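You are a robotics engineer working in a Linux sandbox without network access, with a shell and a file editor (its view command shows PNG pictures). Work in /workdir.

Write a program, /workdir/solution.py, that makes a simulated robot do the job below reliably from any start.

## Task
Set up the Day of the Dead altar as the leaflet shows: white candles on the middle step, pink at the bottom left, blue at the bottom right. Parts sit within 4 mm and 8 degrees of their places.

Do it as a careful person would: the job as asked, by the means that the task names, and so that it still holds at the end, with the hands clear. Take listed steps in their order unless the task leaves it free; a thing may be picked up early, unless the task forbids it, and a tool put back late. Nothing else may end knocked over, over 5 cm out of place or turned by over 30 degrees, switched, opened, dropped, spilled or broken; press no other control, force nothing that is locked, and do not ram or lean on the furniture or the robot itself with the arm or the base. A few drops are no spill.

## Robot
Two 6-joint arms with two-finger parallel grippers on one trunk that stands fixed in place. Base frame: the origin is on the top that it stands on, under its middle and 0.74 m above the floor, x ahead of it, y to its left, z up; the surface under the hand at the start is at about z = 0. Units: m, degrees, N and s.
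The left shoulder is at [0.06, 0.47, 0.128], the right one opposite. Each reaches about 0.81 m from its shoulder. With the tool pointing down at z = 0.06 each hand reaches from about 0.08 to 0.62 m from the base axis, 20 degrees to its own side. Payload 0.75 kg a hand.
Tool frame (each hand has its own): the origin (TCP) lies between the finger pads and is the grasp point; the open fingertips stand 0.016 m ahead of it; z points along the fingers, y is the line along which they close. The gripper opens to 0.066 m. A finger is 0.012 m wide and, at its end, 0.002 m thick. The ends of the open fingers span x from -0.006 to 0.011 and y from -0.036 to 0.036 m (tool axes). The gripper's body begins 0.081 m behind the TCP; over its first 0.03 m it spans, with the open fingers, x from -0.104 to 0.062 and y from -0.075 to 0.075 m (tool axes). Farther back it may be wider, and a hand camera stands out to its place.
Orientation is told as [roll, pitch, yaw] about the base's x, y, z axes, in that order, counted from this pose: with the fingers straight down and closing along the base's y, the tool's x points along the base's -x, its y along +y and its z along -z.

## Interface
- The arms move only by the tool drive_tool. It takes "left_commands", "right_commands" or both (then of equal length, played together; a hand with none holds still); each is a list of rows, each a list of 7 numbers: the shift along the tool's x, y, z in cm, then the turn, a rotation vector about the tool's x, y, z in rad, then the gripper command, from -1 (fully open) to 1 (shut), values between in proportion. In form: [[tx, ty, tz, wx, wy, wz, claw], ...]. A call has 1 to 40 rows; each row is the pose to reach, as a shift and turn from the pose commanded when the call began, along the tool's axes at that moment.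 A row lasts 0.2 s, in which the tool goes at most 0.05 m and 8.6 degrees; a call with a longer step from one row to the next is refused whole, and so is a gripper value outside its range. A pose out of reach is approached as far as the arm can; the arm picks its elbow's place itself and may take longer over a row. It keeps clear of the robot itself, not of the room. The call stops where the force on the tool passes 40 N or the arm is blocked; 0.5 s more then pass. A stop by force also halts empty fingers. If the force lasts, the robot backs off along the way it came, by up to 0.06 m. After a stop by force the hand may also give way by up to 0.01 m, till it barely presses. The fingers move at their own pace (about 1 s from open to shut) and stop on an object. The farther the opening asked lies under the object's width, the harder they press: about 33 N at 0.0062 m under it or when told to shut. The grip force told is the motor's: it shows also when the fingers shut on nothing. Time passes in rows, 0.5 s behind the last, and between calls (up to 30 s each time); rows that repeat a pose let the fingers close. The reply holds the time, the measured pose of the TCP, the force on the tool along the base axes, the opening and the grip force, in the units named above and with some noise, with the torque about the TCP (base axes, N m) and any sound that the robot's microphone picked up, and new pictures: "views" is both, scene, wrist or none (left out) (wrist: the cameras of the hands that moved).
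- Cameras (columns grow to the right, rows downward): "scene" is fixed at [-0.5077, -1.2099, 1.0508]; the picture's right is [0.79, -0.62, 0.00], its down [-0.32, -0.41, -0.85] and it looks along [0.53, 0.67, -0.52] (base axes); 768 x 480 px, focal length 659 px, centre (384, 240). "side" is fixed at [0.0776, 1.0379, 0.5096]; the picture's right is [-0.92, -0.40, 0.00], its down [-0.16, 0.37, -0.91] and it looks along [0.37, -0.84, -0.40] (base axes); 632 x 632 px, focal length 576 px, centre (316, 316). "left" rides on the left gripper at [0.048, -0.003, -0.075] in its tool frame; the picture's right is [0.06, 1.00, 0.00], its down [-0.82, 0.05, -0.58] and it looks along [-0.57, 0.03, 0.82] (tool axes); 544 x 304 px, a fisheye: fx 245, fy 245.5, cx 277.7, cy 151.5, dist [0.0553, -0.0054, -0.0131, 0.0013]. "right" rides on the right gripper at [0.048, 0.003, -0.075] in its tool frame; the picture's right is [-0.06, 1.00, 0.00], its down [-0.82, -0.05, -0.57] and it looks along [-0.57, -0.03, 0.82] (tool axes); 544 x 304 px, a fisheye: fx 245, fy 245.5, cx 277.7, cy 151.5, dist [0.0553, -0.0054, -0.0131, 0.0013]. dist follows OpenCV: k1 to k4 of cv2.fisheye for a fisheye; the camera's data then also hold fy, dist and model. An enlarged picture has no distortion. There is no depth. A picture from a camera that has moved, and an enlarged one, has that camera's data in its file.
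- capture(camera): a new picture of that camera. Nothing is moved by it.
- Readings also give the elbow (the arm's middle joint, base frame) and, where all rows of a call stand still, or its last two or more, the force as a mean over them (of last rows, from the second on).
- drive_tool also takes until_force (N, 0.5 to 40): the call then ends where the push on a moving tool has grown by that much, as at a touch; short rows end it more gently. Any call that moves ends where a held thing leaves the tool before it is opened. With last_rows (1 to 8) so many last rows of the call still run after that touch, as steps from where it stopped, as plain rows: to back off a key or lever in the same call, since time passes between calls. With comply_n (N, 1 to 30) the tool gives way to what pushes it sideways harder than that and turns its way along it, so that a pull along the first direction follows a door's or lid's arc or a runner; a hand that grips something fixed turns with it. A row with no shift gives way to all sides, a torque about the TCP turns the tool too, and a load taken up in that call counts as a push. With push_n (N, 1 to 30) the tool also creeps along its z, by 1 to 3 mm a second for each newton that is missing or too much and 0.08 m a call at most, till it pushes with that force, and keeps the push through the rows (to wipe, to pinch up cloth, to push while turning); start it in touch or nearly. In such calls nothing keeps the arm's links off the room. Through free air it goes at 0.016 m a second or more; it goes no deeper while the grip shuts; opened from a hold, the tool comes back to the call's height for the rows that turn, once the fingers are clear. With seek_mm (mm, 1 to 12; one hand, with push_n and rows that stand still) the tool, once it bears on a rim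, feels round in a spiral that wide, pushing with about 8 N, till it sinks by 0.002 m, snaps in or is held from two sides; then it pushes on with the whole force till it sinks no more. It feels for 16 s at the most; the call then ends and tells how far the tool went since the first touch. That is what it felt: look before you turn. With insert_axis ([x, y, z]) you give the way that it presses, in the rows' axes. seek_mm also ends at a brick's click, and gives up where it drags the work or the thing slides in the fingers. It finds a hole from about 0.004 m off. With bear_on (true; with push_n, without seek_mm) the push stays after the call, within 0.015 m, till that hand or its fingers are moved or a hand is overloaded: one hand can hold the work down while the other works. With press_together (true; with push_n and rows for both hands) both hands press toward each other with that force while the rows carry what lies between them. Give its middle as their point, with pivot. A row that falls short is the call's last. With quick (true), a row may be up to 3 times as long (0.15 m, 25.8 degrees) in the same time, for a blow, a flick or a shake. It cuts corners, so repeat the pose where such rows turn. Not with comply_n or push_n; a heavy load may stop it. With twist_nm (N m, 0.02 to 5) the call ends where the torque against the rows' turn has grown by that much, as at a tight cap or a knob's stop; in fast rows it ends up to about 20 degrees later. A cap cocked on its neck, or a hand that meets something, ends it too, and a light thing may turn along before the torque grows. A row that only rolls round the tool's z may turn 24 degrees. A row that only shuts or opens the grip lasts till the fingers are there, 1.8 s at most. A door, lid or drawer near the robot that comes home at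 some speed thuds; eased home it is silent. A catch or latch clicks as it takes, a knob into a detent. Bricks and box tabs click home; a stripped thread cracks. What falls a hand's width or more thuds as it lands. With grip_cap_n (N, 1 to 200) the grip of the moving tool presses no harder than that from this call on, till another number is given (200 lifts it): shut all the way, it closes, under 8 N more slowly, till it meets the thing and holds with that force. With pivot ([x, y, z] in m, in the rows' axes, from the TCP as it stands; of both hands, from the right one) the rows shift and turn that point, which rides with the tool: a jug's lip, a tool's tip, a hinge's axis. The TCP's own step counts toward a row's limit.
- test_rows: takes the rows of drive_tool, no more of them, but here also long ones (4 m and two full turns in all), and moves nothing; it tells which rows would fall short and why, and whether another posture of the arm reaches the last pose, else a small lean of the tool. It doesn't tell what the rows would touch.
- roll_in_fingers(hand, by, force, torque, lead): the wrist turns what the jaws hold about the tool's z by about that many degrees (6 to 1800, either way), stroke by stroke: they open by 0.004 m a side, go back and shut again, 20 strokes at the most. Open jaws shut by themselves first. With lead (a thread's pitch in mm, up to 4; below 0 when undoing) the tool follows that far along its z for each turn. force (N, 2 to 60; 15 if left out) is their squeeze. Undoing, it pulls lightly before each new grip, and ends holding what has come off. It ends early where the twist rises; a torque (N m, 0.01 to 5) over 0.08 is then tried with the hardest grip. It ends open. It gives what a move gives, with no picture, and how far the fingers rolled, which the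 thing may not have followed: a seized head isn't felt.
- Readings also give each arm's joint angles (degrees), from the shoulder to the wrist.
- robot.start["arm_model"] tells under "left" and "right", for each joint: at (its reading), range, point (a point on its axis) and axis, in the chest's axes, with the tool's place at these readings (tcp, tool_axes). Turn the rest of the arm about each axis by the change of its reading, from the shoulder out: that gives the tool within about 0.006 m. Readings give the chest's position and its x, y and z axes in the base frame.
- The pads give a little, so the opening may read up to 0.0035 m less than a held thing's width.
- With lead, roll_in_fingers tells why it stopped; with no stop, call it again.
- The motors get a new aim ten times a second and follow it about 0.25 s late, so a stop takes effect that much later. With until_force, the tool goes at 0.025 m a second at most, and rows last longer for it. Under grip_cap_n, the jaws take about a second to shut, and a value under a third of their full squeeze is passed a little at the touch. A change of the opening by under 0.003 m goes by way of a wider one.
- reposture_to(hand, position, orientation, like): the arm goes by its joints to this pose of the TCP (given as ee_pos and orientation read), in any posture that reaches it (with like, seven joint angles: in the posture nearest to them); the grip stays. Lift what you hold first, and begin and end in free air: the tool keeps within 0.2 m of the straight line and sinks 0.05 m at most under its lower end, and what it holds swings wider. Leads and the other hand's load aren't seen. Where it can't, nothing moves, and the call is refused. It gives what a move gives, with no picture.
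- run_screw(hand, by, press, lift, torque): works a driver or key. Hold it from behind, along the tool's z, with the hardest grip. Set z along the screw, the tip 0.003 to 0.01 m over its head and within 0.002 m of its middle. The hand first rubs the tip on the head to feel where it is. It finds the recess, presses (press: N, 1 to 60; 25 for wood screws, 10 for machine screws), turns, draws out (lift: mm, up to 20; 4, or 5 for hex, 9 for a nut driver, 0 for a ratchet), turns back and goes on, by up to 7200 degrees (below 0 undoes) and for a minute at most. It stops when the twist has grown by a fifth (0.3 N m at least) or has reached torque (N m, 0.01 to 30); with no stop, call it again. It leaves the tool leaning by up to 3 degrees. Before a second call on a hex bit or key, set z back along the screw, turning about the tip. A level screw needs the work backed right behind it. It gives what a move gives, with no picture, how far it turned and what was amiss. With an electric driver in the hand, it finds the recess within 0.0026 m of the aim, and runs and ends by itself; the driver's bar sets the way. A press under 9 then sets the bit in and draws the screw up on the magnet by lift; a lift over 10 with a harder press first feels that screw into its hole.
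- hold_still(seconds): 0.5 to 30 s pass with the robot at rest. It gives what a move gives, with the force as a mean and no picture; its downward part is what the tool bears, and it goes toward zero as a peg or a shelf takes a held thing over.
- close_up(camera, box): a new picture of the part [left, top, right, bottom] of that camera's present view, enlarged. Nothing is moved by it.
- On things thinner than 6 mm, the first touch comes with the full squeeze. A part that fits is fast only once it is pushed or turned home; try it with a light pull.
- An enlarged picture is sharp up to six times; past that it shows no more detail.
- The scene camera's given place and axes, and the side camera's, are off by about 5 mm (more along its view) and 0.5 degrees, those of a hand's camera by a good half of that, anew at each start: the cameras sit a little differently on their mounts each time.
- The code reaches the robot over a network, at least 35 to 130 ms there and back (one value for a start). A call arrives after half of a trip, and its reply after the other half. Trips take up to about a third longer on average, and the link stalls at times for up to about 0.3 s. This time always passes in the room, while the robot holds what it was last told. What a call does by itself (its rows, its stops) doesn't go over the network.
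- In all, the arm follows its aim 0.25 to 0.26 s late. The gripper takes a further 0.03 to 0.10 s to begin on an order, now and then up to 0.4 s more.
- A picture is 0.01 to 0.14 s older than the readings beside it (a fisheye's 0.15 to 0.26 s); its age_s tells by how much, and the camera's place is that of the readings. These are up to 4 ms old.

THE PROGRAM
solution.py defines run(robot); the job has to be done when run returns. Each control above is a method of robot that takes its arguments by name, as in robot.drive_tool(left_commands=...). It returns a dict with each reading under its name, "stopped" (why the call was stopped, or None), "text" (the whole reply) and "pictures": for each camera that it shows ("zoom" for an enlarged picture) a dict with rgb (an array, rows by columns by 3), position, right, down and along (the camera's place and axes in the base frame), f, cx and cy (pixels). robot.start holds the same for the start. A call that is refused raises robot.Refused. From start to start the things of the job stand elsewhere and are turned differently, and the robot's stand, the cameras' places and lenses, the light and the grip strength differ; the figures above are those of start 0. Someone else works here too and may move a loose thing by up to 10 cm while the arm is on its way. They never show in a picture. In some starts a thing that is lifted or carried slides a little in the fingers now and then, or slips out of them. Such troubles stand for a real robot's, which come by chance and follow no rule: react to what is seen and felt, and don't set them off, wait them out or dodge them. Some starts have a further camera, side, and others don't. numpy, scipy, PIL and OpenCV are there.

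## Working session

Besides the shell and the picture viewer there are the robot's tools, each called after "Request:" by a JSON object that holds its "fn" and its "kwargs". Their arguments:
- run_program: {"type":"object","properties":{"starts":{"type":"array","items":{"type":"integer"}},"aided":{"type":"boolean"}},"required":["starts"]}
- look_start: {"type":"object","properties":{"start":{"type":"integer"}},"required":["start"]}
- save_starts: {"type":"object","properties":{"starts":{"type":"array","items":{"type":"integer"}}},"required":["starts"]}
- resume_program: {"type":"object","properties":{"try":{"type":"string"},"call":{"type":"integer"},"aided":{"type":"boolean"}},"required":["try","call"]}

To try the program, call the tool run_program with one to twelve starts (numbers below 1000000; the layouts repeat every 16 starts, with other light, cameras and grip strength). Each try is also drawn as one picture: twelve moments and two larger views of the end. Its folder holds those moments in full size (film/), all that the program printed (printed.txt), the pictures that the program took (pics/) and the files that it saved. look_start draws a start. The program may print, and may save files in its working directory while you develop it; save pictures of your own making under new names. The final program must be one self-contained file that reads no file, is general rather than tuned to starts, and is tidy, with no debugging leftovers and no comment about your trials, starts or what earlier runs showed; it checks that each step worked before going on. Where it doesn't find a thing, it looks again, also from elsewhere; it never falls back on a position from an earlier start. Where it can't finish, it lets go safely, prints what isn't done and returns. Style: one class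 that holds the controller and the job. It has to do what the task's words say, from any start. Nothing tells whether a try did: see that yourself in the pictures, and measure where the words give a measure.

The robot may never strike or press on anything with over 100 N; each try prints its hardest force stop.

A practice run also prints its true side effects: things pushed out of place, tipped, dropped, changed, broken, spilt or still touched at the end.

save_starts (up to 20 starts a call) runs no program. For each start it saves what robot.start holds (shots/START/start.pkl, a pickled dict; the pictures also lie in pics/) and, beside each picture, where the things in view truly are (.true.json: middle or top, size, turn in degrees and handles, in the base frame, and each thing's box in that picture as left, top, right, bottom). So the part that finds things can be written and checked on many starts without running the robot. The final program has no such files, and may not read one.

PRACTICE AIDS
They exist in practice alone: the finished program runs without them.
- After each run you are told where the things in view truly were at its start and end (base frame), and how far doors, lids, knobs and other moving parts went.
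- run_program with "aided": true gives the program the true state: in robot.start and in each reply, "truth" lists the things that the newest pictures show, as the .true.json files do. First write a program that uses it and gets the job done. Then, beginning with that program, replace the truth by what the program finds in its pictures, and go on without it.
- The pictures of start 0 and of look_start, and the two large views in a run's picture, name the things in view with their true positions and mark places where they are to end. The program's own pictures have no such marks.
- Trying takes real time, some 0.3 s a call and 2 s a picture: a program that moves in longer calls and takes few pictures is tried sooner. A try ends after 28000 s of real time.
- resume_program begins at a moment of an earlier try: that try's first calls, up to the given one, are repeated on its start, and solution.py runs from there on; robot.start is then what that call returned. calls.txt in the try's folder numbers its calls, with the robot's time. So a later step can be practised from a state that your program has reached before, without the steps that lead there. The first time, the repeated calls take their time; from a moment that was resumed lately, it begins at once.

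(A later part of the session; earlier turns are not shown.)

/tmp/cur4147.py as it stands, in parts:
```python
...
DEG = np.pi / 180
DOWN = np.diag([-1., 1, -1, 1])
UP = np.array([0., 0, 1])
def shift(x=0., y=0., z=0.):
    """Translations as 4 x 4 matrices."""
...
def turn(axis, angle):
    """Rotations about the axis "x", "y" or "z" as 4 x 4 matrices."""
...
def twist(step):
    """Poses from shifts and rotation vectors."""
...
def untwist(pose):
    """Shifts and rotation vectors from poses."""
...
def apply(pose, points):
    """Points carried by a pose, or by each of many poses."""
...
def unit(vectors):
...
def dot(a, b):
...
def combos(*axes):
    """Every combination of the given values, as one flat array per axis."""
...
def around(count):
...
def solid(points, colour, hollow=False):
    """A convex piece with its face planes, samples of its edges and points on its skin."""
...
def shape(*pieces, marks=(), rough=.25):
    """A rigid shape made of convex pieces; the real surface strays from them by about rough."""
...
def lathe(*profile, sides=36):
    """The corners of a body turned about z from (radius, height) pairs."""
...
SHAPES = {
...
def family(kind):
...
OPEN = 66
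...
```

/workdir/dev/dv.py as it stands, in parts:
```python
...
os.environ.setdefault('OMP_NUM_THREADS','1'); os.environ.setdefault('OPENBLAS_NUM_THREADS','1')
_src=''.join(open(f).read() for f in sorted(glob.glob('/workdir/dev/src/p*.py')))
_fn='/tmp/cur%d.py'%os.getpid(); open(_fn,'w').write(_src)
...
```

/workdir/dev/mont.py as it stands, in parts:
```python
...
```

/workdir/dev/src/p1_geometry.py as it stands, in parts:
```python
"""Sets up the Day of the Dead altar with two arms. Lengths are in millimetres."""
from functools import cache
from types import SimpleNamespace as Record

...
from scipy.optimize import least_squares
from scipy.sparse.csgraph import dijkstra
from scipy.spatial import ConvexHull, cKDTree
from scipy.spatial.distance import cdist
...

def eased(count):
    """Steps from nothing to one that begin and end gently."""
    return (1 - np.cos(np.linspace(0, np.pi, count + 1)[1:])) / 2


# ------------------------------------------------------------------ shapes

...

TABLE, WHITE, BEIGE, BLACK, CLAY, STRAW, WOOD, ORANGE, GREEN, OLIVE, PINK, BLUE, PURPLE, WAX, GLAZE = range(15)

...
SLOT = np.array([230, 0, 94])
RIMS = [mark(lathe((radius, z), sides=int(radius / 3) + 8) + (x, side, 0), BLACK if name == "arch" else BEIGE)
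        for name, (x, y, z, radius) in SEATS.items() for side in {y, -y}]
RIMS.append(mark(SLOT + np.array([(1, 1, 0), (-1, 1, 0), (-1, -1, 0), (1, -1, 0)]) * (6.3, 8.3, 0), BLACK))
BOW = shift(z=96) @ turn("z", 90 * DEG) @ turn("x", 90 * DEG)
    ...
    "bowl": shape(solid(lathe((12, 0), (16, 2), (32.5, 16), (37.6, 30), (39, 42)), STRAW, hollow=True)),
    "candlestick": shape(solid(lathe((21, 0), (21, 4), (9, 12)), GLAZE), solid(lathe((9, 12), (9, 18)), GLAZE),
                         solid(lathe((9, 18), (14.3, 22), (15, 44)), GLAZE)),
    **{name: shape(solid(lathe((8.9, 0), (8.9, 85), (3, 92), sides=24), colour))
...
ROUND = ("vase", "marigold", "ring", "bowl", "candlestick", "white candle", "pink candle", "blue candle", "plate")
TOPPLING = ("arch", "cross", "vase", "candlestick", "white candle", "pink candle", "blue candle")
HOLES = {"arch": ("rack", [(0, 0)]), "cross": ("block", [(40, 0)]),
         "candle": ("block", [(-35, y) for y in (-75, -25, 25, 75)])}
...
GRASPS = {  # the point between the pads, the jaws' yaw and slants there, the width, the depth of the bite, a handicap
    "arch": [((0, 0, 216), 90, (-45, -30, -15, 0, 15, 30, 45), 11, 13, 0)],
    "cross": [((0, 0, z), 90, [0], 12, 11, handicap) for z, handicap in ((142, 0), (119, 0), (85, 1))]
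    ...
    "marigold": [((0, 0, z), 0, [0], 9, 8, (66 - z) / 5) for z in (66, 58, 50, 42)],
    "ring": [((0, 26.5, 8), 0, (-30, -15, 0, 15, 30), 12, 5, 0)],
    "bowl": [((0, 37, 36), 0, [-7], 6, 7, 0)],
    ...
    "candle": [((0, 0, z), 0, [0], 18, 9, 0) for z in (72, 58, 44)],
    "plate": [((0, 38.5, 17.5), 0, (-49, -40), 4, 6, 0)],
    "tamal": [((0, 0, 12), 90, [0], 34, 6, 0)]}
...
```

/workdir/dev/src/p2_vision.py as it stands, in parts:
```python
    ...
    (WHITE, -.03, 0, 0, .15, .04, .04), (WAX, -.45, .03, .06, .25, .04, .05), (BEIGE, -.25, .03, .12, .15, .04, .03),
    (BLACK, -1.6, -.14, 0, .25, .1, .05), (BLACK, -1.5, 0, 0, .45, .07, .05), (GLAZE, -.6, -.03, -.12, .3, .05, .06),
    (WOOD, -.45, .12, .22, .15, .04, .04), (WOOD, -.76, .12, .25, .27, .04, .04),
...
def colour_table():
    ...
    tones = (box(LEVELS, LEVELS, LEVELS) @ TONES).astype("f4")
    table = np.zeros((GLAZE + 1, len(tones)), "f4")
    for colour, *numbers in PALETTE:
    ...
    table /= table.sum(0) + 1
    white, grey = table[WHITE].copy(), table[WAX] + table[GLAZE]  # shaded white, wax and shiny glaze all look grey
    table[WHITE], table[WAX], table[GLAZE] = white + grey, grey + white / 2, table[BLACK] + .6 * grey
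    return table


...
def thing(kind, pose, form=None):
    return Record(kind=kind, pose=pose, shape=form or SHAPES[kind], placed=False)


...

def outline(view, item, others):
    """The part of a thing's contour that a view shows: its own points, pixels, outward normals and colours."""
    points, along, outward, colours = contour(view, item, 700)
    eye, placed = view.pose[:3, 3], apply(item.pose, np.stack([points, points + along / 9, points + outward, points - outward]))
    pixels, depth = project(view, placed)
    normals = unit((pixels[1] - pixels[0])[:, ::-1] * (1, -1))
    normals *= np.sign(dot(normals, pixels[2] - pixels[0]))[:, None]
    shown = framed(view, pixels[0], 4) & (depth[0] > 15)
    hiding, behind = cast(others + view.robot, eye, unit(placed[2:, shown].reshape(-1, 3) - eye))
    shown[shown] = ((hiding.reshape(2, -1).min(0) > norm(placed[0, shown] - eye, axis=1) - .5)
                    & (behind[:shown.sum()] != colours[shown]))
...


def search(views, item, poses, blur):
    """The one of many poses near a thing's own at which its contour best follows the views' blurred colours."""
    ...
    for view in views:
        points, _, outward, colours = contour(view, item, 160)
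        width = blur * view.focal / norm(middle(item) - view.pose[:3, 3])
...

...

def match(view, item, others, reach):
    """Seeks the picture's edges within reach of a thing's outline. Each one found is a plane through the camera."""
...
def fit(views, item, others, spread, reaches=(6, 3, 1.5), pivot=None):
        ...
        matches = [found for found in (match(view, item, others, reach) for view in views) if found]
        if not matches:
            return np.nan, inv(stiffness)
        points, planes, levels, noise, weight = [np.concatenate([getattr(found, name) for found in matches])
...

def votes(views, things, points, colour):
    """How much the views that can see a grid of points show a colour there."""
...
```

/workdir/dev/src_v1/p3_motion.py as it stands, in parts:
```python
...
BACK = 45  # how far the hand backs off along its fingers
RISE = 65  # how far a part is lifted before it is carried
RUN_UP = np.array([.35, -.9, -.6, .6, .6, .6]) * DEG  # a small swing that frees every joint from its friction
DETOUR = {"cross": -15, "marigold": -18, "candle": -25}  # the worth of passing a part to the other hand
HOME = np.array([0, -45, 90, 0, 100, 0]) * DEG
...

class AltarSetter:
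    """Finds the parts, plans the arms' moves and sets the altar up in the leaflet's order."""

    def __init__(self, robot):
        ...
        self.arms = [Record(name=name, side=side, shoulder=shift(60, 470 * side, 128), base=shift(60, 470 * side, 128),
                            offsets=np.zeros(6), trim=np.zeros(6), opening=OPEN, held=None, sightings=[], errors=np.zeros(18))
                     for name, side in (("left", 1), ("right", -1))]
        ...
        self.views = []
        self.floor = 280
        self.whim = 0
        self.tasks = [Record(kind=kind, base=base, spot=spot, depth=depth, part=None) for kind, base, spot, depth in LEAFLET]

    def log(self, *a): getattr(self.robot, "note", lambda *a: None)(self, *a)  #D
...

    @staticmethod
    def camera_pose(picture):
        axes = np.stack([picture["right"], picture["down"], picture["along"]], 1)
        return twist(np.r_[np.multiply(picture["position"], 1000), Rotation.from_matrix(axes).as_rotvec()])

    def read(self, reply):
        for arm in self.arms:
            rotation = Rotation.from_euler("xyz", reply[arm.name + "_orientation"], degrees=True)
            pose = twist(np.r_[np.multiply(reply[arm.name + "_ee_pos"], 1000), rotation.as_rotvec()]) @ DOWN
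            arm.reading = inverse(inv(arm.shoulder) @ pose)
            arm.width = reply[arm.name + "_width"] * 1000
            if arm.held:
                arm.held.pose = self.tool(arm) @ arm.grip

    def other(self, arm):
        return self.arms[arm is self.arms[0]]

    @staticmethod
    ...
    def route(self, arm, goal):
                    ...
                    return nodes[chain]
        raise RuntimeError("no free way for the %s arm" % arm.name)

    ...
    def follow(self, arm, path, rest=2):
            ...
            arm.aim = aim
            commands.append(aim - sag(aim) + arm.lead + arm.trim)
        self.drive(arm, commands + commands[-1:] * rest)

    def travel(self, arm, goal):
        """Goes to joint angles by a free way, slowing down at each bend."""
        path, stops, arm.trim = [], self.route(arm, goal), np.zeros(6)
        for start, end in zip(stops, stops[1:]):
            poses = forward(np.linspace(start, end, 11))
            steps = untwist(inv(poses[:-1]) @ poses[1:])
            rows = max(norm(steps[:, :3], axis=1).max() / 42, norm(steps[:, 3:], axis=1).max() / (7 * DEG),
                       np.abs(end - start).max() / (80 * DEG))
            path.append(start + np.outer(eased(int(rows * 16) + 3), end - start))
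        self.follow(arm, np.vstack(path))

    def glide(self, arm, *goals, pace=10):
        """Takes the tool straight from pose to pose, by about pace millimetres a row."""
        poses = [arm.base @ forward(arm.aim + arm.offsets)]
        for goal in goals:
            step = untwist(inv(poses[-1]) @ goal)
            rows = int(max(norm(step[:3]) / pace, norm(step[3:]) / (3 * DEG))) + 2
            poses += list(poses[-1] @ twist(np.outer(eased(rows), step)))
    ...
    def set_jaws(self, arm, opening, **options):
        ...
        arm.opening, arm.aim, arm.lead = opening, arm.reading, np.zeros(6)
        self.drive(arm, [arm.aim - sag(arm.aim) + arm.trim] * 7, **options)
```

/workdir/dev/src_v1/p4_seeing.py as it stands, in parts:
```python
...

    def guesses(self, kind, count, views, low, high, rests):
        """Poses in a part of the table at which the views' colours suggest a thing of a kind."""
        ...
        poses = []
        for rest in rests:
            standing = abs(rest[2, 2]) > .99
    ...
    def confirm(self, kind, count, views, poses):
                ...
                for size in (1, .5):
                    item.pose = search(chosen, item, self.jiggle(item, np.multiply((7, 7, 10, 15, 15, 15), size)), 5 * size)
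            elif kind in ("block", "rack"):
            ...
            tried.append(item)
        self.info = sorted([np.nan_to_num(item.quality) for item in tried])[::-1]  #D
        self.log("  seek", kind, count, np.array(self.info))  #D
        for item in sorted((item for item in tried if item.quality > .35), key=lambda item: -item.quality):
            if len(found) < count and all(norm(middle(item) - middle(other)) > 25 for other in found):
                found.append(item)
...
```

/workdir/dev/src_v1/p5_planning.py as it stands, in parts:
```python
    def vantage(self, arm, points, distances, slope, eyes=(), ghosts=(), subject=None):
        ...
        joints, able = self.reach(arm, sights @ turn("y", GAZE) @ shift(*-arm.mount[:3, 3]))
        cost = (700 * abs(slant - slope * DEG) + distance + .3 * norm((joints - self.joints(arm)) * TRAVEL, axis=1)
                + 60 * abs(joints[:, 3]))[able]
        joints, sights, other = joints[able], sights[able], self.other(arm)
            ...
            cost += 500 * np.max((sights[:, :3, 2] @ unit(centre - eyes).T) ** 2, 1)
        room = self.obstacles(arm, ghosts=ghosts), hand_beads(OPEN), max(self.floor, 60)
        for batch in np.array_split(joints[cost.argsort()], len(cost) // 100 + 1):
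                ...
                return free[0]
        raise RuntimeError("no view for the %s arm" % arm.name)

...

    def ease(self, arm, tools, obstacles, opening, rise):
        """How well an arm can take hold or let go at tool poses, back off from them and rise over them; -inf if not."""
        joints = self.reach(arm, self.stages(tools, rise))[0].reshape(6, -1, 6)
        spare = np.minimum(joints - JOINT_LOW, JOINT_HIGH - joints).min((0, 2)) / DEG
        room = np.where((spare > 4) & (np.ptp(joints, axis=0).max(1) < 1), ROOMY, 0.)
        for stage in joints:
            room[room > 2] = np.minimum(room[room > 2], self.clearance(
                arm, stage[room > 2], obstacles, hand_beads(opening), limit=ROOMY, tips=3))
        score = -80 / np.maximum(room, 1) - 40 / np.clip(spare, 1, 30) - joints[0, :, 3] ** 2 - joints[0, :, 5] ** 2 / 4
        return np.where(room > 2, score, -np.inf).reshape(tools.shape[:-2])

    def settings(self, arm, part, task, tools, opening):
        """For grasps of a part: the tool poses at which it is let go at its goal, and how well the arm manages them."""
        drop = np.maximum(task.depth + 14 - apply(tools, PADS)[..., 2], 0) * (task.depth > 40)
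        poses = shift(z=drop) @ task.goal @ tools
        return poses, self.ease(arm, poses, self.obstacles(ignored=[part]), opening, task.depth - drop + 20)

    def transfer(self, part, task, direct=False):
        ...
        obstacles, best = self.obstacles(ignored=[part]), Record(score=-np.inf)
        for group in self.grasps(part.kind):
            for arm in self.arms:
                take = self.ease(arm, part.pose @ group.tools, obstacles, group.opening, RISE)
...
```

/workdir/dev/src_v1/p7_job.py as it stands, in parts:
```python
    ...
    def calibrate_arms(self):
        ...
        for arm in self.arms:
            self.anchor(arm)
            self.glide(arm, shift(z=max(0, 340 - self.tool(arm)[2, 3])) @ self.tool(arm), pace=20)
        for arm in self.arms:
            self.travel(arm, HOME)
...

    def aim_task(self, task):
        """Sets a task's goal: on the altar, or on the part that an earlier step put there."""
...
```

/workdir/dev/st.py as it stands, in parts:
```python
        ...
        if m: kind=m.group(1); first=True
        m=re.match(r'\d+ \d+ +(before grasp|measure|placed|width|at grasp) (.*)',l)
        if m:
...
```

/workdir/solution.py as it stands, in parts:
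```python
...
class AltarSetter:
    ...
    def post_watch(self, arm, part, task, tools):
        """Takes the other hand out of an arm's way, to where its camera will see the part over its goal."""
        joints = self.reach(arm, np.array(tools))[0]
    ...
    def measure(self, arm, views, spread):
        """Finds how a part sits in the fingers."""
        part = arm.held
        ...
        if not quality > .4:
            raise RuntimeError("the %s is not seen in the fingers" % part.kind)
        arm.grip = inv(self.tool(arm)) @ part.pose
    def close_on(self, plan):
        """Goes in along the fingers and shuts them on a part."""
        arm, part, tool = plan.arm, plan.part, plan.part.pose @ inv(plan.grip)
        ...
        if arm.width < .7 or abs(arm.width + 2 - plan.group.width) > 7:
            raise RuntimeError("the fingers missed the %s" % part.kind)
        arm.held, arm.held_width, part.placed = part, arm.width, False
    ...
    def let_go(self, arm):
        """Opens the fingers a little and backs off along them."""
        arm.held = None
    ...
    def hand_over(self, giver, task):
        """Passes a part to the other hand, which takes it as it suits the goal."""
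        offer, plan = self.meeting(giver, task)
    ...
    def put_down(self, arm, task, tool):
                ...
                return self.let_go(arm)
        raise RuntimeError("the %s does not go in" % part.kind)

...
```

```bash
cd /workdir/dev; cat > /tmp/e.py <<'EOF'
import sys; sys.path.insert(0,'/workdir/dev')
from ed import *
# ---- colours: BLACK is shiny black, HOLE is plain dark
sub('WAX, GLAZE = range(15)','WAX, HOLE = range(15)')
sub('GLAZE), solid(lathe((9, 12), (9, 18)), GLAZE),\n                         solid(lathe((9, 18), (14.3, 22), (15, 44)), GLAZE)),','BLACK), solid(lathe((9, 12), (9, 18)), BLACK),\n                         solid(lathe((9, 18), (14.3, 22), (15.2, 44.4)), BLACK)),')
sub('BLACK if name == "arch" else BEIGE','HOLE if name == "arch" else BEIGE')
sub('(6.3, 8.3, 0), BLACK)','(6.3, 8.3, 0), HOLE)')
sub('(BLACK, -1.6, -.14, 0, .25, .1, .05), (BLACK, -1.5, 0, 0, .45, .07, .05), (GLAZE,','(HOLE, -1.6, -.14, 0, .25, .1, .05), (HOLE, -1.5, 0, 0, .45, .07, .05), (BLACK,')
sub('np.zeros((GLAZE + 1,','np.zeros((HOLE + 1,')
sub('''table[WAX] + table[GLAZE]  # shaded white, wax and shiny glaze all look grey
    table[WHITE], table[WAX], table[GLAZE] = white + grey, grey + white / 2, table[BLACK] + .6 * grey''','''table[WAX] + table[BLACK]  # shaded white, wax and a shine on black all look grey
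    table[WHITE], table[WAX], table[BLACK] = white + grey, grey + white / 2, table[HOLE] + .6 * grey''')
sub('from functools import cache\n','from contextlib import suppress\nfrom functools import cache\n')
sub('from scipy.sparse.csgraph import dijkstra\n','')
put('''
def eased(count):
    """Steps from nothing to one that begin and end gently."""
    speeds = np.minimum(np.arange(1, count + 1), np.arange(count, 0, -1)).clip(max=4)
    return speeds.cumsum() / speeds.sum()
''')
sub('''TOPPLING = ("arch", "cross", "vase", "candlestick", "white candle", "pink candle", "blue candle")
''','''SLENDER = ("arch", "cross", "marigold", "candle")  # these do not stand on the table by themselves
''')
put('''
@cache
def rests(kind):
    """The poses in which a kind of thing can rest over the origin, the usual one first."""
    form = SHAPES[kind]
    poses = turn("y", around(360)) @ shift(*-form.centre)
    heights = -apply(poses, form.corners)[..., 2].min(1)
    dips = np.flatnonzero(np.all([heights <= np.roll(heights, step) for step in range(-12, 13)], 0))
    dips = [dip for dip in dips if (0 < dip < 170 if family(kind) in SLENDER else dip <= 180)]
    return shift(z=heights[dips]) @ poses[dips]
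''','lying')
sub('shape=form or SHAPES[kind], placed=False)','shape=form or SHAPES[kind])')
sub('''    "arch": [((0, 0, 216), 90, (-45, -30, -15, 0, 15, 30, 45), 11, 13, 0)],''','''    "arch": [((0, 0, 216), 90, range(-75, 76, 15), 11, 13, 0)],''')
sub('((0, 26.5, 8), 0, (-30, -15, 0, 15, 30), 12, 5, 0)','((0, 26.5, 9), 0, (-30, -15, 0, 15, 30), 12, 5, 0)')
sub('((0, 38.5, 17.5), 0, (-49, -40), 4, 6, 0)]','((0, 38.5, 17.5), 0, (-49, -40), 4, 6, 0), ((0, 0, 1), 0, [0], 54, 4, 20)]')

# ---- vision
put('''
def contour(view, item, others, limit):
    """A thing's contour where others neither hide it nor match its colour: points, directions along and out, colours."""
    eye, edges = apply(inv(item.pose), view.pose[:3, 3]), item.shape.edges
    sight = eye - edges[:, 0]
    chosen = np.flatnonzero(dot(edges[:, 2], sight) * dot(edges[:, 3], sight) < 0)
    chosen = chosen[::len(chosen) // limit + 1]
    edges, colours, sight = edges[chosen], item.shape.colours[chosen], sight[chosen]
    outward, distance = unit(np.cross(edges[:, 1], sight)), norm(sight, axis=1)
    gap = np.maximum(2.5 * distance / view.focal, 1)
    outward *= (np.sign(dot(outward, edges[:, 2] + edges[:, 3])) * gap)[:, None]
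    inner, outer = [unit(side * outward - sight) @ item.pose[:3, :3].T for side in (-1, 1)]
    depth, beside = cast([item, *others, *view.robot], view.pose[:3, 3], outer)
    free = (beside != colours) & (depth > distance - gap)
    free[free] = cast([*others, *view.robot], view.pose[:3, 3], inner[free])[0] > distance[free] - .5
    return edges[free, 0], unit(edges[free, 1]), unit(outward[free]), colours[free]
''')
sub('(depth > distance - gap)','(depth > distance - 3 * gap)')
put('''
def outline(view, item, others):
    """The part of a thing's contour that a view shows: its own points, pixels, outward normals and colours."""
    points, along, outward, colours = contour(view, item, others, 700)
    pixels, depth = project(view, apply(item.pose, np.stack([points, points + along / 9, points + outward])))
    normals = unit((pixels[1] - pixels[0])[:, ::-1] * (1, -1))
    normals *= np.sign(dot(normals, pixels[2] - pixels[0]))[:, None]
    shown = framed(view, pixels[0], 4) & (depth[0] > 15)
    return points[shown], pixels[0, shown], normals[shown], colours[shown]
''')
sub('def search(views, item, poses, blur):','def search(views, item, poses, blur, others=()):')
sub('contour(view, item, 160)','contour(view, item, others, 160)')
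put('','jiggle')
sub('''def match(view,''','''def jiggle(item, spread, pivot):
    """Random poses of a thing, by about spread (shifts and degrees in pivot's frame) from its own."""
    steps = np.random.default_rng(0).normal(size=(1500, 6)) * spread * np.repeat([1, DEG], 3)
    return pivot @ twist(steps * np.linspace(0, 1.3, len(steps))[:, None]) @ inv(pivot) @ item.pose


def match(view,''')
sub('self.jiggle(item, np.multiply((7, 7, 10, 15, 15, 15), size))','jiggle(item, np.multiply((7, 7, 10, 15, 15, 15), size), shift(*middle(item)))')
sub('''        if not matches:
''','''        if sum(found.sought for found in matches) < 20:
''')
sub('''def votes(views,''','''def locate(views, item, others, spread, pivot):
    """Fits a thing where it is supposed to be, and in doubt also from farther off. Returns how well it fits."""
    start, tried = item.pose, []
    for stretch in (1, 2.5, 4, 8):
        item.pose = start
        for size in (stretch, stretch / 3) if stretch > 3 else ():
            item.pose = search(views, item, jiggle(item, np.multiply(spread, size), pivot), 1 + size / 3, others)
        quality = fit(views, item, others, np.multiply(spread, min(stretch, 2.5)), (8, 3, 1.5, 1)[stretch != 2.5:], pivot)[0]
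        tried.append((np.nan_to_num(quality) - .04 * np.log2(stretch), quality, item.pose))
        if not tried[-1][0] < .8 or np.isnan(tried[0][1]):
            break
    _, quality, item.pose = max(tried, key=lambda entry: entry[0])
    item.info = np.array([entry[1] for entry in tried])  #D
    return quality


def votes(views,''')
put('''
    def seek(self, kind, count, views, low=(-130, -700), high=(800, 780), anyhow=False):
        """Looks for things of a kind in a part of the table: as they are laid out, or in any way they may have come to lie."""
        holder, holes = HOLES.get(family(kind), (None, ()))
        poses = [item.pose @ turn("z", yaw) @ shift(*hole, 6) for item in self.named(holder) for hole in holes
                 for yaw in (0, np.pi)]
        poses += [task.goal for task in self.tasks if anyhow and task.kind == kind]
        ways = rests(kind) if anyhow and family(kind) in GRASPS else rests(kind)[:holder is None]
        return self.confirm(kind, count, views, poses + self.guesses(kind, 2 * count + 3, views, low, high, ways))
''')
sub('views, low, high, rests):','views, low, high, ways):'); sub('for rest in rests:','for rest in ways:')
sub('> 25 for other in found):','> 25 for other in found + self.named(kind)):')
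sub('''        self.info = sorted([np.nan_to_num(item.quality) for item in tried])[::-1]  #D
        self.log("  seek", kind, count, np.array(self.info))  #D''','''        self.info = sorted([np.nan_to_num(item.quality) for item in tried])[::-1]  #D
        self.log("  seek", kind, count, np.array(self.info)[:8])  #D''')

# ---- motion
sub('RISE = 65  # how far a part is lifted before it is carried','RISE = 50  # how far a part is lifted straight up')
sub('''RUN_UP = np.array([.35, -.9, -.6, .6, .6, .6]) * DEG  # a small swing that frees every joint from its friction
''','''HOVER = 15  # how far over the rim of its seat a part is brought in
POOR = -60  # the worth of a way to take or leave a part that is just good enough
''')
sub('''

class AltarSetter:''','''

def effort(change):
    """The size of a change of joint angles."""
    return norm(change * TRAVEL, axis=-1)


class AltarSetter:''')
sub('offsets=np.zeros(6), trim=np.zeros(6), opening=OPEN,','offsets=np.zeros(6), opening=OPEN, play=16,')
sub('self.floor = 280','self.floor = 230')
sub('''        self.tasks = [Record(kind=kind, base=base, spot=spot, depth=depth, part=None) for kind, base, spot, depth in LEAFLET]
''','''        self.tasks = []
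''')
put('''
    def clearance(self, arm, joints, obstacles, hand, limit=SAFE + 5, close=False):
        """The least distance from the arm, with the spheres of its hand, to anything else, up to a limit.

        In close work, gaps at the fingertips count threefold. Otherwise the height over the table
        counts a third, since loose things may have been moved there.
        """
        groups = [np.vstack(rows) for rows in LINK_BEADS[:2]] + [hand]
        upper, fore, tool = [apply(arm.base @ pose, group[:, :3]) for pose, group in zip(frames(joints), groups)]
        centres, radii = np.concatenate([upper, fore, tool], 1), np.vstack(groups)[:, 3]
        gaps = (centres[..., 2] - radii - self.floor) / (1 if close else 3)
        gaps[:, :len(groups[0])] = limit
        for chosen in (radii < 5, (radii >= 5) & (radii < 20), radii >= 20):
            nearest = obstacles.query(centres[:, chosen], distance_upper_bound=radii[chosen].max() + limit)[0]
            gaps[:, chosen] = np.minimum(gaps[:, chosen], nearest - radii[chosen])
        gaps[:, radii < 5] *= 3 if close else 1
        own = norm(tool[:, ::2, None] - upper[:, None], axis=-1).min(2) - hand[::2, 3] - radii[0]
        return np.minimum(gaps.min(1), np.minimum(own.min(1), limit))
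''')
put('''
    def route(self, arm, goal, room):
        """Joint angles by way of which the arm gets to the goal, found by growing a tree of ways from either end."""
        ends = np.array([arm.aim + arm.offsets, goal])
        margins, trees = self.clearance(arm, ends, *room), [[[end]] for end in ends]

        def line(start, end, step):
            return np.linspace(start, end, int(effort(end - start) / step) + 2)

        def stride(start, end):
            path = line(start, end, 12)
            wanted = np.minimum((margins - 2 + effort(path[:, None] - ends) * safe / 200).min(1), safe)
            for first in range(1, len(path), 15):
                free = self.clearance(arm, path[first:first + 15], *room) > wanted[first:first + 15]
                if not free.all():
                    return path[(first + free.argmin() - 1) * 4 // 5]
            return end

        def grow(tree, target):
            way = tree[effort(np.array([way[-1] for way in tree]) - target).argmin()]
            tree.append(way + [stride(way[-1], target)])
            return tree[-1]

        for count in range(800):
            safe, side = SAFE / (1 + count / 250), count % 2
            step = self.random.normal(size=6) * np.repeat([3, .5 * DEG], 3) * (count % 25)
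            near = arm.base @ forward(trees[side][self.random.integers(len(trees[side]))][-1] if count > 20 else ends[side])
            target = self.reach(arm, shift(z=14 * (count % 11)) @ near @ twist(step))[0]
            if count % 7 == 6:
                target = self.random.normal((ends[side] + HOME) / 2, 35 * DEG)
            way = grow(trees[side], np.clip(target, JOINT_LOW, JOINT_HIGH))
            back = grow(trees[1 - side], way[-1])
            if back[-1] is way[-1]:
                way = (way + back[::-1])[::1 - 2 * side]
                rest, stops = [node for pair in zip(way, way[1:]) for node in line(*pair, 70)[1:]], [ends[0]]
                while rest:
                    last = next((index for index in range(len(rest))[::-1] if stride(stops[-1], rest[index]) is rest[index]), 0)
                    stops, rest = stops + [rest[last]], rest[last + 1:]
                if count > 30: self.log("   route", arm.name, count, len(stops), margins)  #D
                return stops
        raise RuntimeError("no free way for the %s arm" % arm.name)
''')
sub('arm.lead + arm.trim)','arm.lead)')
put('''
    def travel(self, arm, goal):
        """Goes to joint angles by a free way, slowing down at each bend and where it is narrow."""
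        room = self.obstacles(arm), self.hand(arm)
        path, stops = [], self.route(arm, goal, room)
        for start, end in zip(stops, stops[1:]):
            line = np.linspace(start, end, 31)
            steps = untwist(inv(forward(line[:-1])) @ forward(line[1:]))
            angles = np.maximum(norm(steps[:, 3:], axis=1), np.abs(line[1] - start).max())
            rows = np.maximum(norm(steps[:, :3], axis=1) / 40, angles / (6.8 * DEG)) + 1e-3
            times = np.r_[0, np.cumsum(rows / np.clip(self.clearance(arm, line[1:], *room) / (SAFE + 5), .25, 1))]
            shares = np.interp(eased(int(times[-1]) + 4), times / times[-1], np.linspace(0, 1, len(line)))
            path.append(start + np.outer(shares, end - start))
        self.follow(arm, np.vstack(path))
''')
sub('''norm(step[3:]) / (3 * DEG))) + 2''','''norm(step[3:]) / (3 * DEG))) + 3''')
put('''
    def nudge(self, arm, steps):
        """Adds steps to the joint commands, and takes the pose that comes of it as the aim."""
        self.drive(arm, arm.command + steps)
        arm.aim = arm.reading
        arm.lead = np.clip(arm.command - arm.reading + sag(arm.reading), -FRICTION, FRICTION)

    def land(self, arm, points, places, tolerance):
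        """Brings points of the tool, which hover over their places, down through them.

        The other joints are nudged till the shoulder alone can do it; their friction then keeps the tool on its line.
        """
        for left in range(8, -1, -1):
            spots = apply(arm.base @ forward(self.joints(arm) + np.vstack([np.diag(FRICTION), np.zeros(6)])), points)
            swing, offsets = spots[1] - spots[-1], places - spots
            misses = offsets - swing * offsets[..., 2:] / swing[:, 2:]
            worst = norm(misses[-1], axis=1).max()
            self.log("   land", misses[-1][:, :2].ravel(), offsets[-1][:, 2])  #D
            if worst < tolerance or not left:
                break
            rates = (misses[-1] - misses[:-1]).reshape(6, -1).T
            step = FRICTION * np.linalg.lstsq(rates, misses[-1].ravel(), rcond=.03)[0] * min(.7, 1 / worst)
            self.nudge(arm, [step, step])
        angle = FRICTION[1] * (offsets[-1, :, 2].mean() - 7) / swing[:, 2].mean()
        slack = FRICTION - (arm.command - arm.reading + sag(arm.reading))
        self.nudge(arm, np.outer(slack[1] + angle * np.r_[eased(5), 1, 1], np.eye(6)[1]))
''','settle')
sub('sag(arm.aim) + arm.trim] * 7','sag(arm.aim)] * 7')

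# ---- planning
sub('.3 * norm((joints - self.joints(arm)) * TRAVEL, axis=1)\n                + 60 * abs(joints[:, 3]))[able]','.3 * effort(joints - self.joints(arm))\n                + 60 * abs(joints[:, 3]) + self.random.normal(0, 50 * self.whim, len(able)))[able]')
sub('hand_beads(OPEN), max(self.floor, 60)','hand_beads(OPEN)')
put('''
    @staticmethod
    @cache
    def grasps(kind, play):
        """The ways in which a hand can hold a part, in groups of one width: tool poses in the part's frame."""
        groups, skin = [], cKDTree(SHAPES[kind].skin)
        for point, yaw, slants, width, bite, handicap in GRASPS[family(kind)]:
            slant, tilt, flip = combos(slants, range(-170, 181, 10), (0, 180) if point[1] else [0])
            tools = (shift(*point) @ turn("z", yaw * DEG) @ turn("x", slant * DEG) @ turn("y", tilt * DEG)
                     @ turn("z", flip * DEG) @ DOWN @ shift(-PADS[0], 0, bite - 16))
            opening = min(width + play, OPEN)
            hand = hand_beads(opening)
            tools = tools[(skin.query(apply(tools, hand[:, :3]))[0] - hand[:, 3]).min(1) > 1]
            groups.append(Record(tools=symmetries(kind)[:, None] @ tools, cost=handicap + (16 - play) / 2, width=width,
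                                 opening=opening))
        return groups
''')
put('''
    @staticmethod
    def stages(tools, rise):
        """Tool poses, three on the way of an empty hand away from them, and three on that of a hand with a part."""
        back, raised = tools @ shift(z=-BACK), shift(z=rise) @ tools
        return np.stack([tools, tools @ shift(z=-BACK / 2), back, shift(z=35) @ back,
                         shift(z=rise / 2) @ tools, raised, raised @ shift(z=-20)])
''')
put('''
    def ease(self, arm, tools, obstacles, opening, rise):
        """How well an arm can take hold or let go at tool poses, and come and go; -inf where it cannot."""
        joints = self.reach(arm, self.stages(tools, rise))[0].reshape(7, -1, 6)
        spare = np.minimum(joints - JOINT_LOW, JOINT_HIGH - joints).min((0, 2)) / DEG
        room = np.where((spare > 4) & (np.ptp(joints, axis=0).max(1) < 1), ROOMY, 0.)
        for stage in joints:
            room[room > 2] = np.minimum(room[room > 2], self.clearance(
                arm, stage[room > 2], obstacles, hand_beads(opening), ROOMY, close=True))
        tilt = np.arccos(-tools[..., 2, 2].clip(-1, 1)).ravel()
        cost = 80 / np.maximum(room, 1) + 40 / np.clip(spare, 1, 30) + joints[0, :, 3] ** 2 + joints[0, :, 5] ** 2 / 4 + 2 * tilt ** 2
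        return np.where(room > 2, -cost, -np.inf).reshape(tools.shape[:-2])
''')
sub('task.depth - drop + 20)','task.depth - drop + HOVER)')
put('''
    def transfer(self, part, task, detour=-np.inf):
        """The best arm, grasp and tool pose for taking a part to a goal. A change of grip on the way is worth detour."""
        obstacles, best = self.obstacles(ignored=[part]), Record(score=-np.inf, direct=False)
        for group in self.grasps(part.kind, 16) + self.grasps(part.kind, 8):
            for arm in self.arms if best.score < -20 - group.cost else ():
                take = self.ease(arm, part.pose @ group.tools, obstacles, group.opening, RISE)
                usable = np.isfinite(take.max(0))
                if usable.any():
                    take, tools = take[:, usable], group.tools[:, usable]
                    places, leave = self.settings(arm, part, task, tools, group.opening)
                    scores = (take.max(0) + np.maximum(leave.max(0), detour) - group.cost
                              + self.random.normal(0, self.whim, usable.sum()))
                    if scores.max() > best.score:
                        index = scores.argmax()
                        best = Record(score=scores.max(), part=part, arm=arm, group=group,
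                                      grip=inv(tools[take[:, index].argmax(), index]),
                                      place=places[leave[:, index].argmax(), index], direct=leave[:, index].max() > detour)
        return best
''')
sub('''        for group in self.grasps(part.kind):
            worth = np.maximum(self.settings(taker, part, task, group.tools, group.opening)[1].max(0), -50) - group.cost''','''        for group in self.grasps(part.kind, 16):
            worth = np.maximum(self.settings(taker, part, task, group.tools, group.opening)[1].max(0), POOR) - group.cost''')
EOF
python /tmp/e.py
cat > src/p6_handling.py <<'EOF'

    # -------------------------------------------------------------- handling

    def post_watch(self, arm, part, task, tool, passing=()):
        """Takes the other hand out of an arm's way, to where its camera will see the part over its goal."""
        joints = self.reach(arm, np.array([*passing, *self.stages(tool, task.depth + HOVER)[[3, 0, 6]]]))[0]
        ghosts = [link for stage in [*np.linspace(joints[-4:][0], joints[-1], 5), *joints] for link in self.links(arm, stage, 40)]
        foot = part.shape.corners[part.shape.corners[:, 2] < 25]
        points = apply(shift(z=task.depth + np.array([10, 40])) @ task.goal, foot[::len(foot) // 4 + 1]).reshape(-1, 3)
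        watcher = self.other(arm)
        watcher.opening = OPEN
        distances = np.add((230, 290, 360, 450), 90 * (part.kind == "arch"))
        self.travel(watcher, self.vantage(watcher, points, distances, 50, [(tool @ arm.mount)[:3, 3]], ghosts, part))

    def make_way(self, arm, tool):
        """Travels to a tool pose, if need be after sending the other arm home. Tells whether it was sent."""
        with suppress(LookupError):
            self.travel(arm, self.reach(arm, tool)[0])
            return False
        self.travel(self.other(arm), HOME)
        self.travel(arm, self.reach(arm, tool)[0])
        return True

    def measure(self, arm, views):
        """Finds how a part sits in the fingers."""
        part = arm.held
        part.pose = self.tool(arm) @ arm.grip
        before = arm.grip  #D
        quality = locate(views, part, self.others(part), (1.2, .4, 1.2, 1, 2.2, 1), self.tool(arm) @ shift(*PADS))
        self.log("  measure", quality, untwist(shift(*-PADS) @ inv(self.tool(arm)) @ part.pose @ inv(before) @ shift(*PADS)) / [1, 1, 1, DEG, DEG, DEG], part.info, views, part)  #D
        if not quality > .45:
            raise RuntimeError("the %s is not seen in the fingers" % part.kind)
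        arm.grip = inv(self.tool(arm)) @ part.pose

    def close_on(self, plan):
        """Goes in along the fingers and shuts them on a part."""
        arm, part, tool = plan.arm, plan.part, plan.part.pose @ inv(plan.grip)
        arm.play = plan.group.opening - plan.group.width
        self.glide(arm, tool @ shift(z=-BACK), tool)
        self.log("  at grasp", untwist(inv(tool) @ self.tool(arm)) / [1, 1, 1, DEG, DEG, DEG])  #D
        self.set_jaws(arm, 0, grip_cap_n=4 if part.kind == "tamal" else 25)
        self.log("  width", arm.width, plan.group.width)  #D
        if arm.width < .7 or abs(arm.width + 2 - plan.group.width) > 7:
            self.let_go(arm)
            raise RuntimeError("the fingers missed the %s" % part.kind)
        arm.held, arm.held_width = part, arm.width
        arm.grip = inv(self.tool(arm)) @ part.pose
        arm.grip[1, 3] -= apply(arm.grip @ inv(plan.grip), PADS)[1]

    def let_go(self, arm):
        """Opens the fingers a little and backs off along them."""
        arm.held = None
        self.set_jaws(arm, min(arm.width + 1 + arm.play, OPEN))
        self.glide(arm, *self.stages(self.tool(arm), 0)[2:4])

    def pick_up(self, plan):
        """Goes to a part, makes sure that it and its neighbours are still there, and lifts it."""
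        arm, part = plan.arm, plan.part
        arm.opening = plan.group.opening
        self.make_way(arm, self.stages(part.pose @ inv(plan.grip), 0)[3])
        expected, view = middle(part), self.look(arm)
        self.spot = expected
        gone = [item for item in self.parts() if norm(middle(item) - expected) < 160 and presence(view, item, self.others(item)) < .15]
        self.things = self.others(*gone)
        if gone or not self.recheck(part, [view], "before grasp") or norm(middle(part) - expected) > 7:
            raise RuntimeError("things have been moved: " + str([(item.kind, middle(item)) for item in gone]))
        self.close_on(plan)
        self.glide(arm, *self.stages(self.tool(arm), RISE)[5:], pace=7)

    def hand_over(self, giver, task):
        """Passes a part to the other hand, which takes it as it suits the goal."""
        offer, plan = self.meeting(giver, task)
        taker = plan.arm
        self.travel(taker, HOME)
        self.travel(giver, offer)
        taker.opening = plan.group.opening
        self.travel(taker, self.reach(taker, plan.part.pose @ inv(plan.grip) @ shift(z=-BACK))[0])
        self.measure(giver, [self.look(arm) for arm in self.arms])
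        self.close_on(plan)
        self.let_go(giver)
        self.travel(giver, HOME)

    def best_setting(self, arm, task, like):
        """The tool pose, near another one, at which a hand best lets go of what it holds at a goal; None if it cannot."""
        poses, scores = self.settings(arm, arm.held, task, symmetries(arm.held.kind) @ inv(arm.grip), arm.width + arm.play)
        scores -= 5 * norm((poses - like)[:, :3, :3], axis=(1, 2))
        return poses[scores.argmax()] if np.isfinite(scores.max()) else None

    def put_down(self, arm, task, tool):
        """Brings a part over a goal, corrects by what both hands' cameras see, and lowers it till it sits."""
        part, watcher, base = arm.held, self.other(arm), task.base and self.occupant(task.base)
        feet = np.array([(0, y, 0) for y in ((-120, 120) if part.kind == "arch" else [0])])
        aside = (base.pose - task.base.goal)[:2, 3] if base else (0, 0)
        rim = task.depth - (tool @ arm.grip - task.goal)[2, 3]
        self.make_way(arm, self.stages(tool, rim + HOVER)[6])
        if effort(self.joints(watcher) - HOME) < 30:
            self.post_watch(arm, part, task, tool)
        for attempt in range(4):
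            self.measure(arm, [self.look(arm), self.look(watcher, NEAR)])
            tool = self.best_setting(arm, task, tool)
            if tool is None:
                raise RuntimeError("the %s has turned in the fingers" % part.kind)
            seat = tool @ arm.grip
            rim = task.depth - (seat - task.goal)[2, 3]
            self.glide(arm, shift(*aside, rim + HOVER) @ tool, shift(*aside, rim + 6) @ tool, pace=7)
            self.land(arm, apply(arm.grip, feet), apply(shift(*aside, rim) @ seat, feet), 1 if base else .6)
            height = (part.pose - seat)[2, 3]
            self.log("  dipped", height - rim, (apply(part.pose, feet) - apply(seat, feet)).ravel())  #D
            if rim > 5 and height < rim - 2:
                self.glide(arm, shift(z=-3) @ tool, pace=4)
                height = (part.pose - seat)[2, 3]
                self.log("  lowered", (apply(part.pose, feet) - apply(seat, feet)).ravel())  #D
            if height < max(2 + attempt, rim / 3):
                self.let_go(arm)
                if not self.recheck(part, [self.look(arm), self.look(watcher, NEAR)], "placed", task.goal):
                    raise RuntimeError("the %s did not stay" % part.kind)
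                return
            self.glide(arm, *self.stages(tool, rim + HOVER)[5:], pace=7)
        raise RuntimeError("the %s does not go in" % part.kind)

    def move(self, plan, task):
        """Takes a part straight to a goal."""
        arm, part = plan.arm, plan.part
        self.log("move", part.kind, arm.name, plan.score, middle(part), "to", task.goal[:3, 3], "tilt", np.arccos(-plan.grip[2, 2].clip(-1, 1)) / DEG, "open", plan.group.opening)  #D
        self.post_watch(arm, part, task, plan.place, self.stages(part.pose @ inv(plan.grip), RISE)[[3, 0, 6]])
        self.pick_up(plan)
        self.put_down(arm, task, plan.place @ plan.grip @ inv(arm.grip))

    def deliver(self, arm, task):
        """Puts what a hand holds at a goal, if its grip allows that. Tells whether it did."""
        tool = self.best_setting(arm, task, np.zeros((4, 4)))
        if tool is not None:
            self.log("deliver", arm.held.kind, arm.name, task.goal[:3, 3])  #D
            self.post_watch(arm, arm.held, task, tool, [self.tool(arm)])
            self.put_down(arm, task, tool)
        return tool is not None

    def parkings(self, part):
        """Goals for a part on free places of the table, those in front of the altar first."""
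        places = np.insert(area((0, -420), (420, 460), 20).reshape(-1, 2), 2, 10, 1)
        room = np.minimum(self.obstacles(ignored=[part]).query(places)[0] - part.shape.radius, 60)
        worth = 6 * room - norm(places - self.altar.pose[:3, 3], axis=1)
        covered = ground(self.others(part) + self.stand()[1:], places[:, :2]) > 0
        worth[(room < 10) | covered | ~self.on_table(places, 110)] = -np.inf
        for _ in range(8):
            place = places[worth.argmax()]
            for yaw in around(4)[:4 if family(part.kind) in SLENDER else 1] if np.isfinite(worth.max()) else ():
                yield Record(goal=shift(*place[:2]) @ turn("z", yaw) @ rests(part.kind)[0], depth=3, base=None)
            worth[norm(places - place, axis=1) < 110] = -np.inf

    def park(self, part, task):
        """Moves a part to a place on the table from which it can be taken to its goal."""
        options = []
        for stop in self.parkings(part):
            plan = self.transfer(part, stop)
            if plan.direct:
                onward = self.transfer(thing(part.kind, stop.goal), task, POOR).score
                options.append((plan.score + onward, plan, stop))
                if onward > -35:
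                    break
        if not options:
            raise RuntimeError("no place to put the %s down" % part.kind)
        self.move(*max(options, key=lambda option: option[0])[1:])
EOF
python - <<'EOF'
s=open('/workdir/dev/src/p7_job.py').read()
s=s[:s.index('    def aim_task')]+'''    def parts(self):
        """The known parts that no hand holds."""
        return [item for item in self.others(*[arm.held for arm in self.arms]) if family(item.kind) in GRASPS]

    def recheck(self, item, views, word="recheck", pose=None):
        """Refits a thing that should show in the views, and forgets it if it is not there. Tells whether it is."""
        item.pose = before = item.pose if pose is None else pose
        standing = item.pose[2, 2] > .99 and item.pose[2, 3] < 3
        spread = (1.5, 1.5, .3, .2, .2, 2) if standing else (1.5, 1.5, 1.5, 1.5, 1.5, 2)
        quality = locate(views, item, self.others(item), spread, shift(*middle(item)))
        self.log("  " + word, quality, middle(item) - apply(before, item.shape.centre), untwist(item.pose @ inv(before))[3:] / DEG, item.info, item.kind, views, item)  #D
        if quality < .35:
            self.things = self.others(item)
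        return not quality < .35

    def occupant(self, task):
        """The part that is at a task's goal or nearly so."""
        return next((part for part in self.parts()
                     if part.kind == task.kind and norm(middle(part) - apply(task.goal, part.shape.centre)) < 40), None)

    def done(self, task):
        """Whether a task's part sits in its place; the first tries are held to a finer measure than the job asks."""
        part = self.occupant(task)
        if part is None:
            return False
        offset = middle(part) - apply(task.goal, part.shape.centre)
        turned = (inv(task.goal) @ part.pose).diagonal()
        angle = np.arccos(min(turned[2], 1) if part.kind in ROUND and part.kind != "ring" else
                          min(np.abs(turned[2 * (part.kind == "ring"):]))) / DEG
        if task.tries in (1, 2) and not task.settled:
            task.settled = norm(offset) < 3.2 and offset[2] < 1.6 + task.depth / 20 and angle < 5
            return task.settled
        return norm(offset) < 4 and angle < 8

    def review(self, spot):
        """Looks at a place from several sides, and brings what is known of the things around it up to date."""
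        views, free = [], sorted((arm for arm in self.arms if not arm.held), key=lambda arm: -arm.side * spot[1])
        for arm in free:
            arm.opening = OPEN
            self.travel(arm, HOME)
        for arm, slopes in zip(free[:1] + free[-1:], ((10, 45), (45,))):
            for slope in slopes:
                with suppress(LookupError):
                    eyes = [view.pose[:3, 3] for view in views]
                    views.append(self.look_from(arm, self.vantage(arm, spot[None], (340, 400, 480), slope, eyes)))
            self.travel(arm, HOME)
        for item in self.supports()[1:] + self.parts():
            if norm(middle(item) - spot) < 250:
                self.recheck(item, self.best_views(views, item))
        self.restock(views, spot[:2] - 260, spot[:2] + 260)

    def missing(self):
        return {kind: count - len(self.named(kind)) for kind, count in STOCK.items()
                if kind != "leaflet" and len(self.named(kind)) < count}

    def restock(self, views, *region):
        for kind, count in self.missing().items():
            self.seek(kind, count, views, *region, anyhow=True)

    def search_table(self):
        """Looks over the whole table for the things that are missing."""
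        views = [view for arm in self.arms if not arm.held for view in self.scan(arm)]
        self.restock(views)

    def clear_back(self):
        """Brings forward the parts that would be hard to get at once the altar is set."""
        dressing = [thing(task.kind, task.goal) for task in self.tasks]
        for part in [item for item in self.parts() if family(item.kind) not in HOLES]:
            last = max(index for index, task in enumerate(self.tasks) if task.kind == part.kind)
            now, later = (max(np.max(self.ease(arm, part.pose @ group.tools, obstacles, group.opening, RISE) - group.cost)
                              for arm in self.arms for group in self.grasps(part.kind, 8))
                          for obstacles in [self.obstacles(ignored=[part], ghosts=ghosts) for ghosts in ([], dressing[:last])])
            if later < now - 1: self.log("back", part.kind, middle(part), now, later)  #D
            if later < now - 3:
                self.attempt(self.park, part, self.tasks[last])

    def advance(self, task):
        """Does what a task needs next."""
        arm = next((arm for arm in self.arms if arm.held), None)
        if arm:
            wanted = arm.held.kind == task.kind and task.tries % 4
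            if wanted and self.deliver(arm, task):
                return
            if wanted and family(task.kind) in DETOUR:
                return self.hand_over(arm, task)
            return self.set_aside(arm)
        for above in self.tasks:
            if above.base is task and self.occupant(above):
                return self.park(self.occupant(above), above)
        used = [self.occupant(other) for other in self.tasks if other is not task]
        parts = [self.occupant(task)] if self.occupant(task) else [part for part in self.others(*used) if part.kind == task.kind]
        if not parts:
            task.tries += 2
            return self.search_table()
        plans = [self.transfer(part, task, DETOUR.get(family(task.kind), POOR)) for part in parts]
        plan = max(plans, key=lambda plan: plan.score)
        if np.isinf(plan.score):
            self.spot = middle(parts[0])
            raise RuntimeError("the %s is out of reach" % task.kind)
        if plan.direct:
            self.move(plan, task)
        elif family(task.kind) in DETOUR:
            self.log("move", plan.part.kind, plan.arm.name, plan.score, middle(plan.part), "by the other hand")  #D
            self.travel(self.other(plan.arm), HOME)
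            self.pick_up(plan)
            self.hand_over(plan.arm, task)
        else:
            self.park(plan.part, task)

    def set_aside(self, arm):
        """Puts what a hand holds down on the table."""
        if not any(self.deliver(arm, stop) for stop in self.parkings(arm.held)):
            raise RuntimeError("no place to put the %s down" % arm.held.kind)

    def attempt(self, action, *arguments):
        """Does an action; if that goes wrong, looks at the place where it did."""
        self.spot = None
        try:
            action(*arguments)
        except (RuntimeError, LookupError, self.robot.Refused) as trouble:
            self.log("TROUBLE", repr(trouble))  #D
            with suppress(RuntimeError, LookupError, self.robot.Refused):
                if self.spot is not None:
                    self.review(np.append(self.spot[:2], 20))
                else:
                    for arm in self.arms:
                        if not arm.held:
                            self.travel(arm, HOME)

    def work(self):
        self.calibrate_arms()
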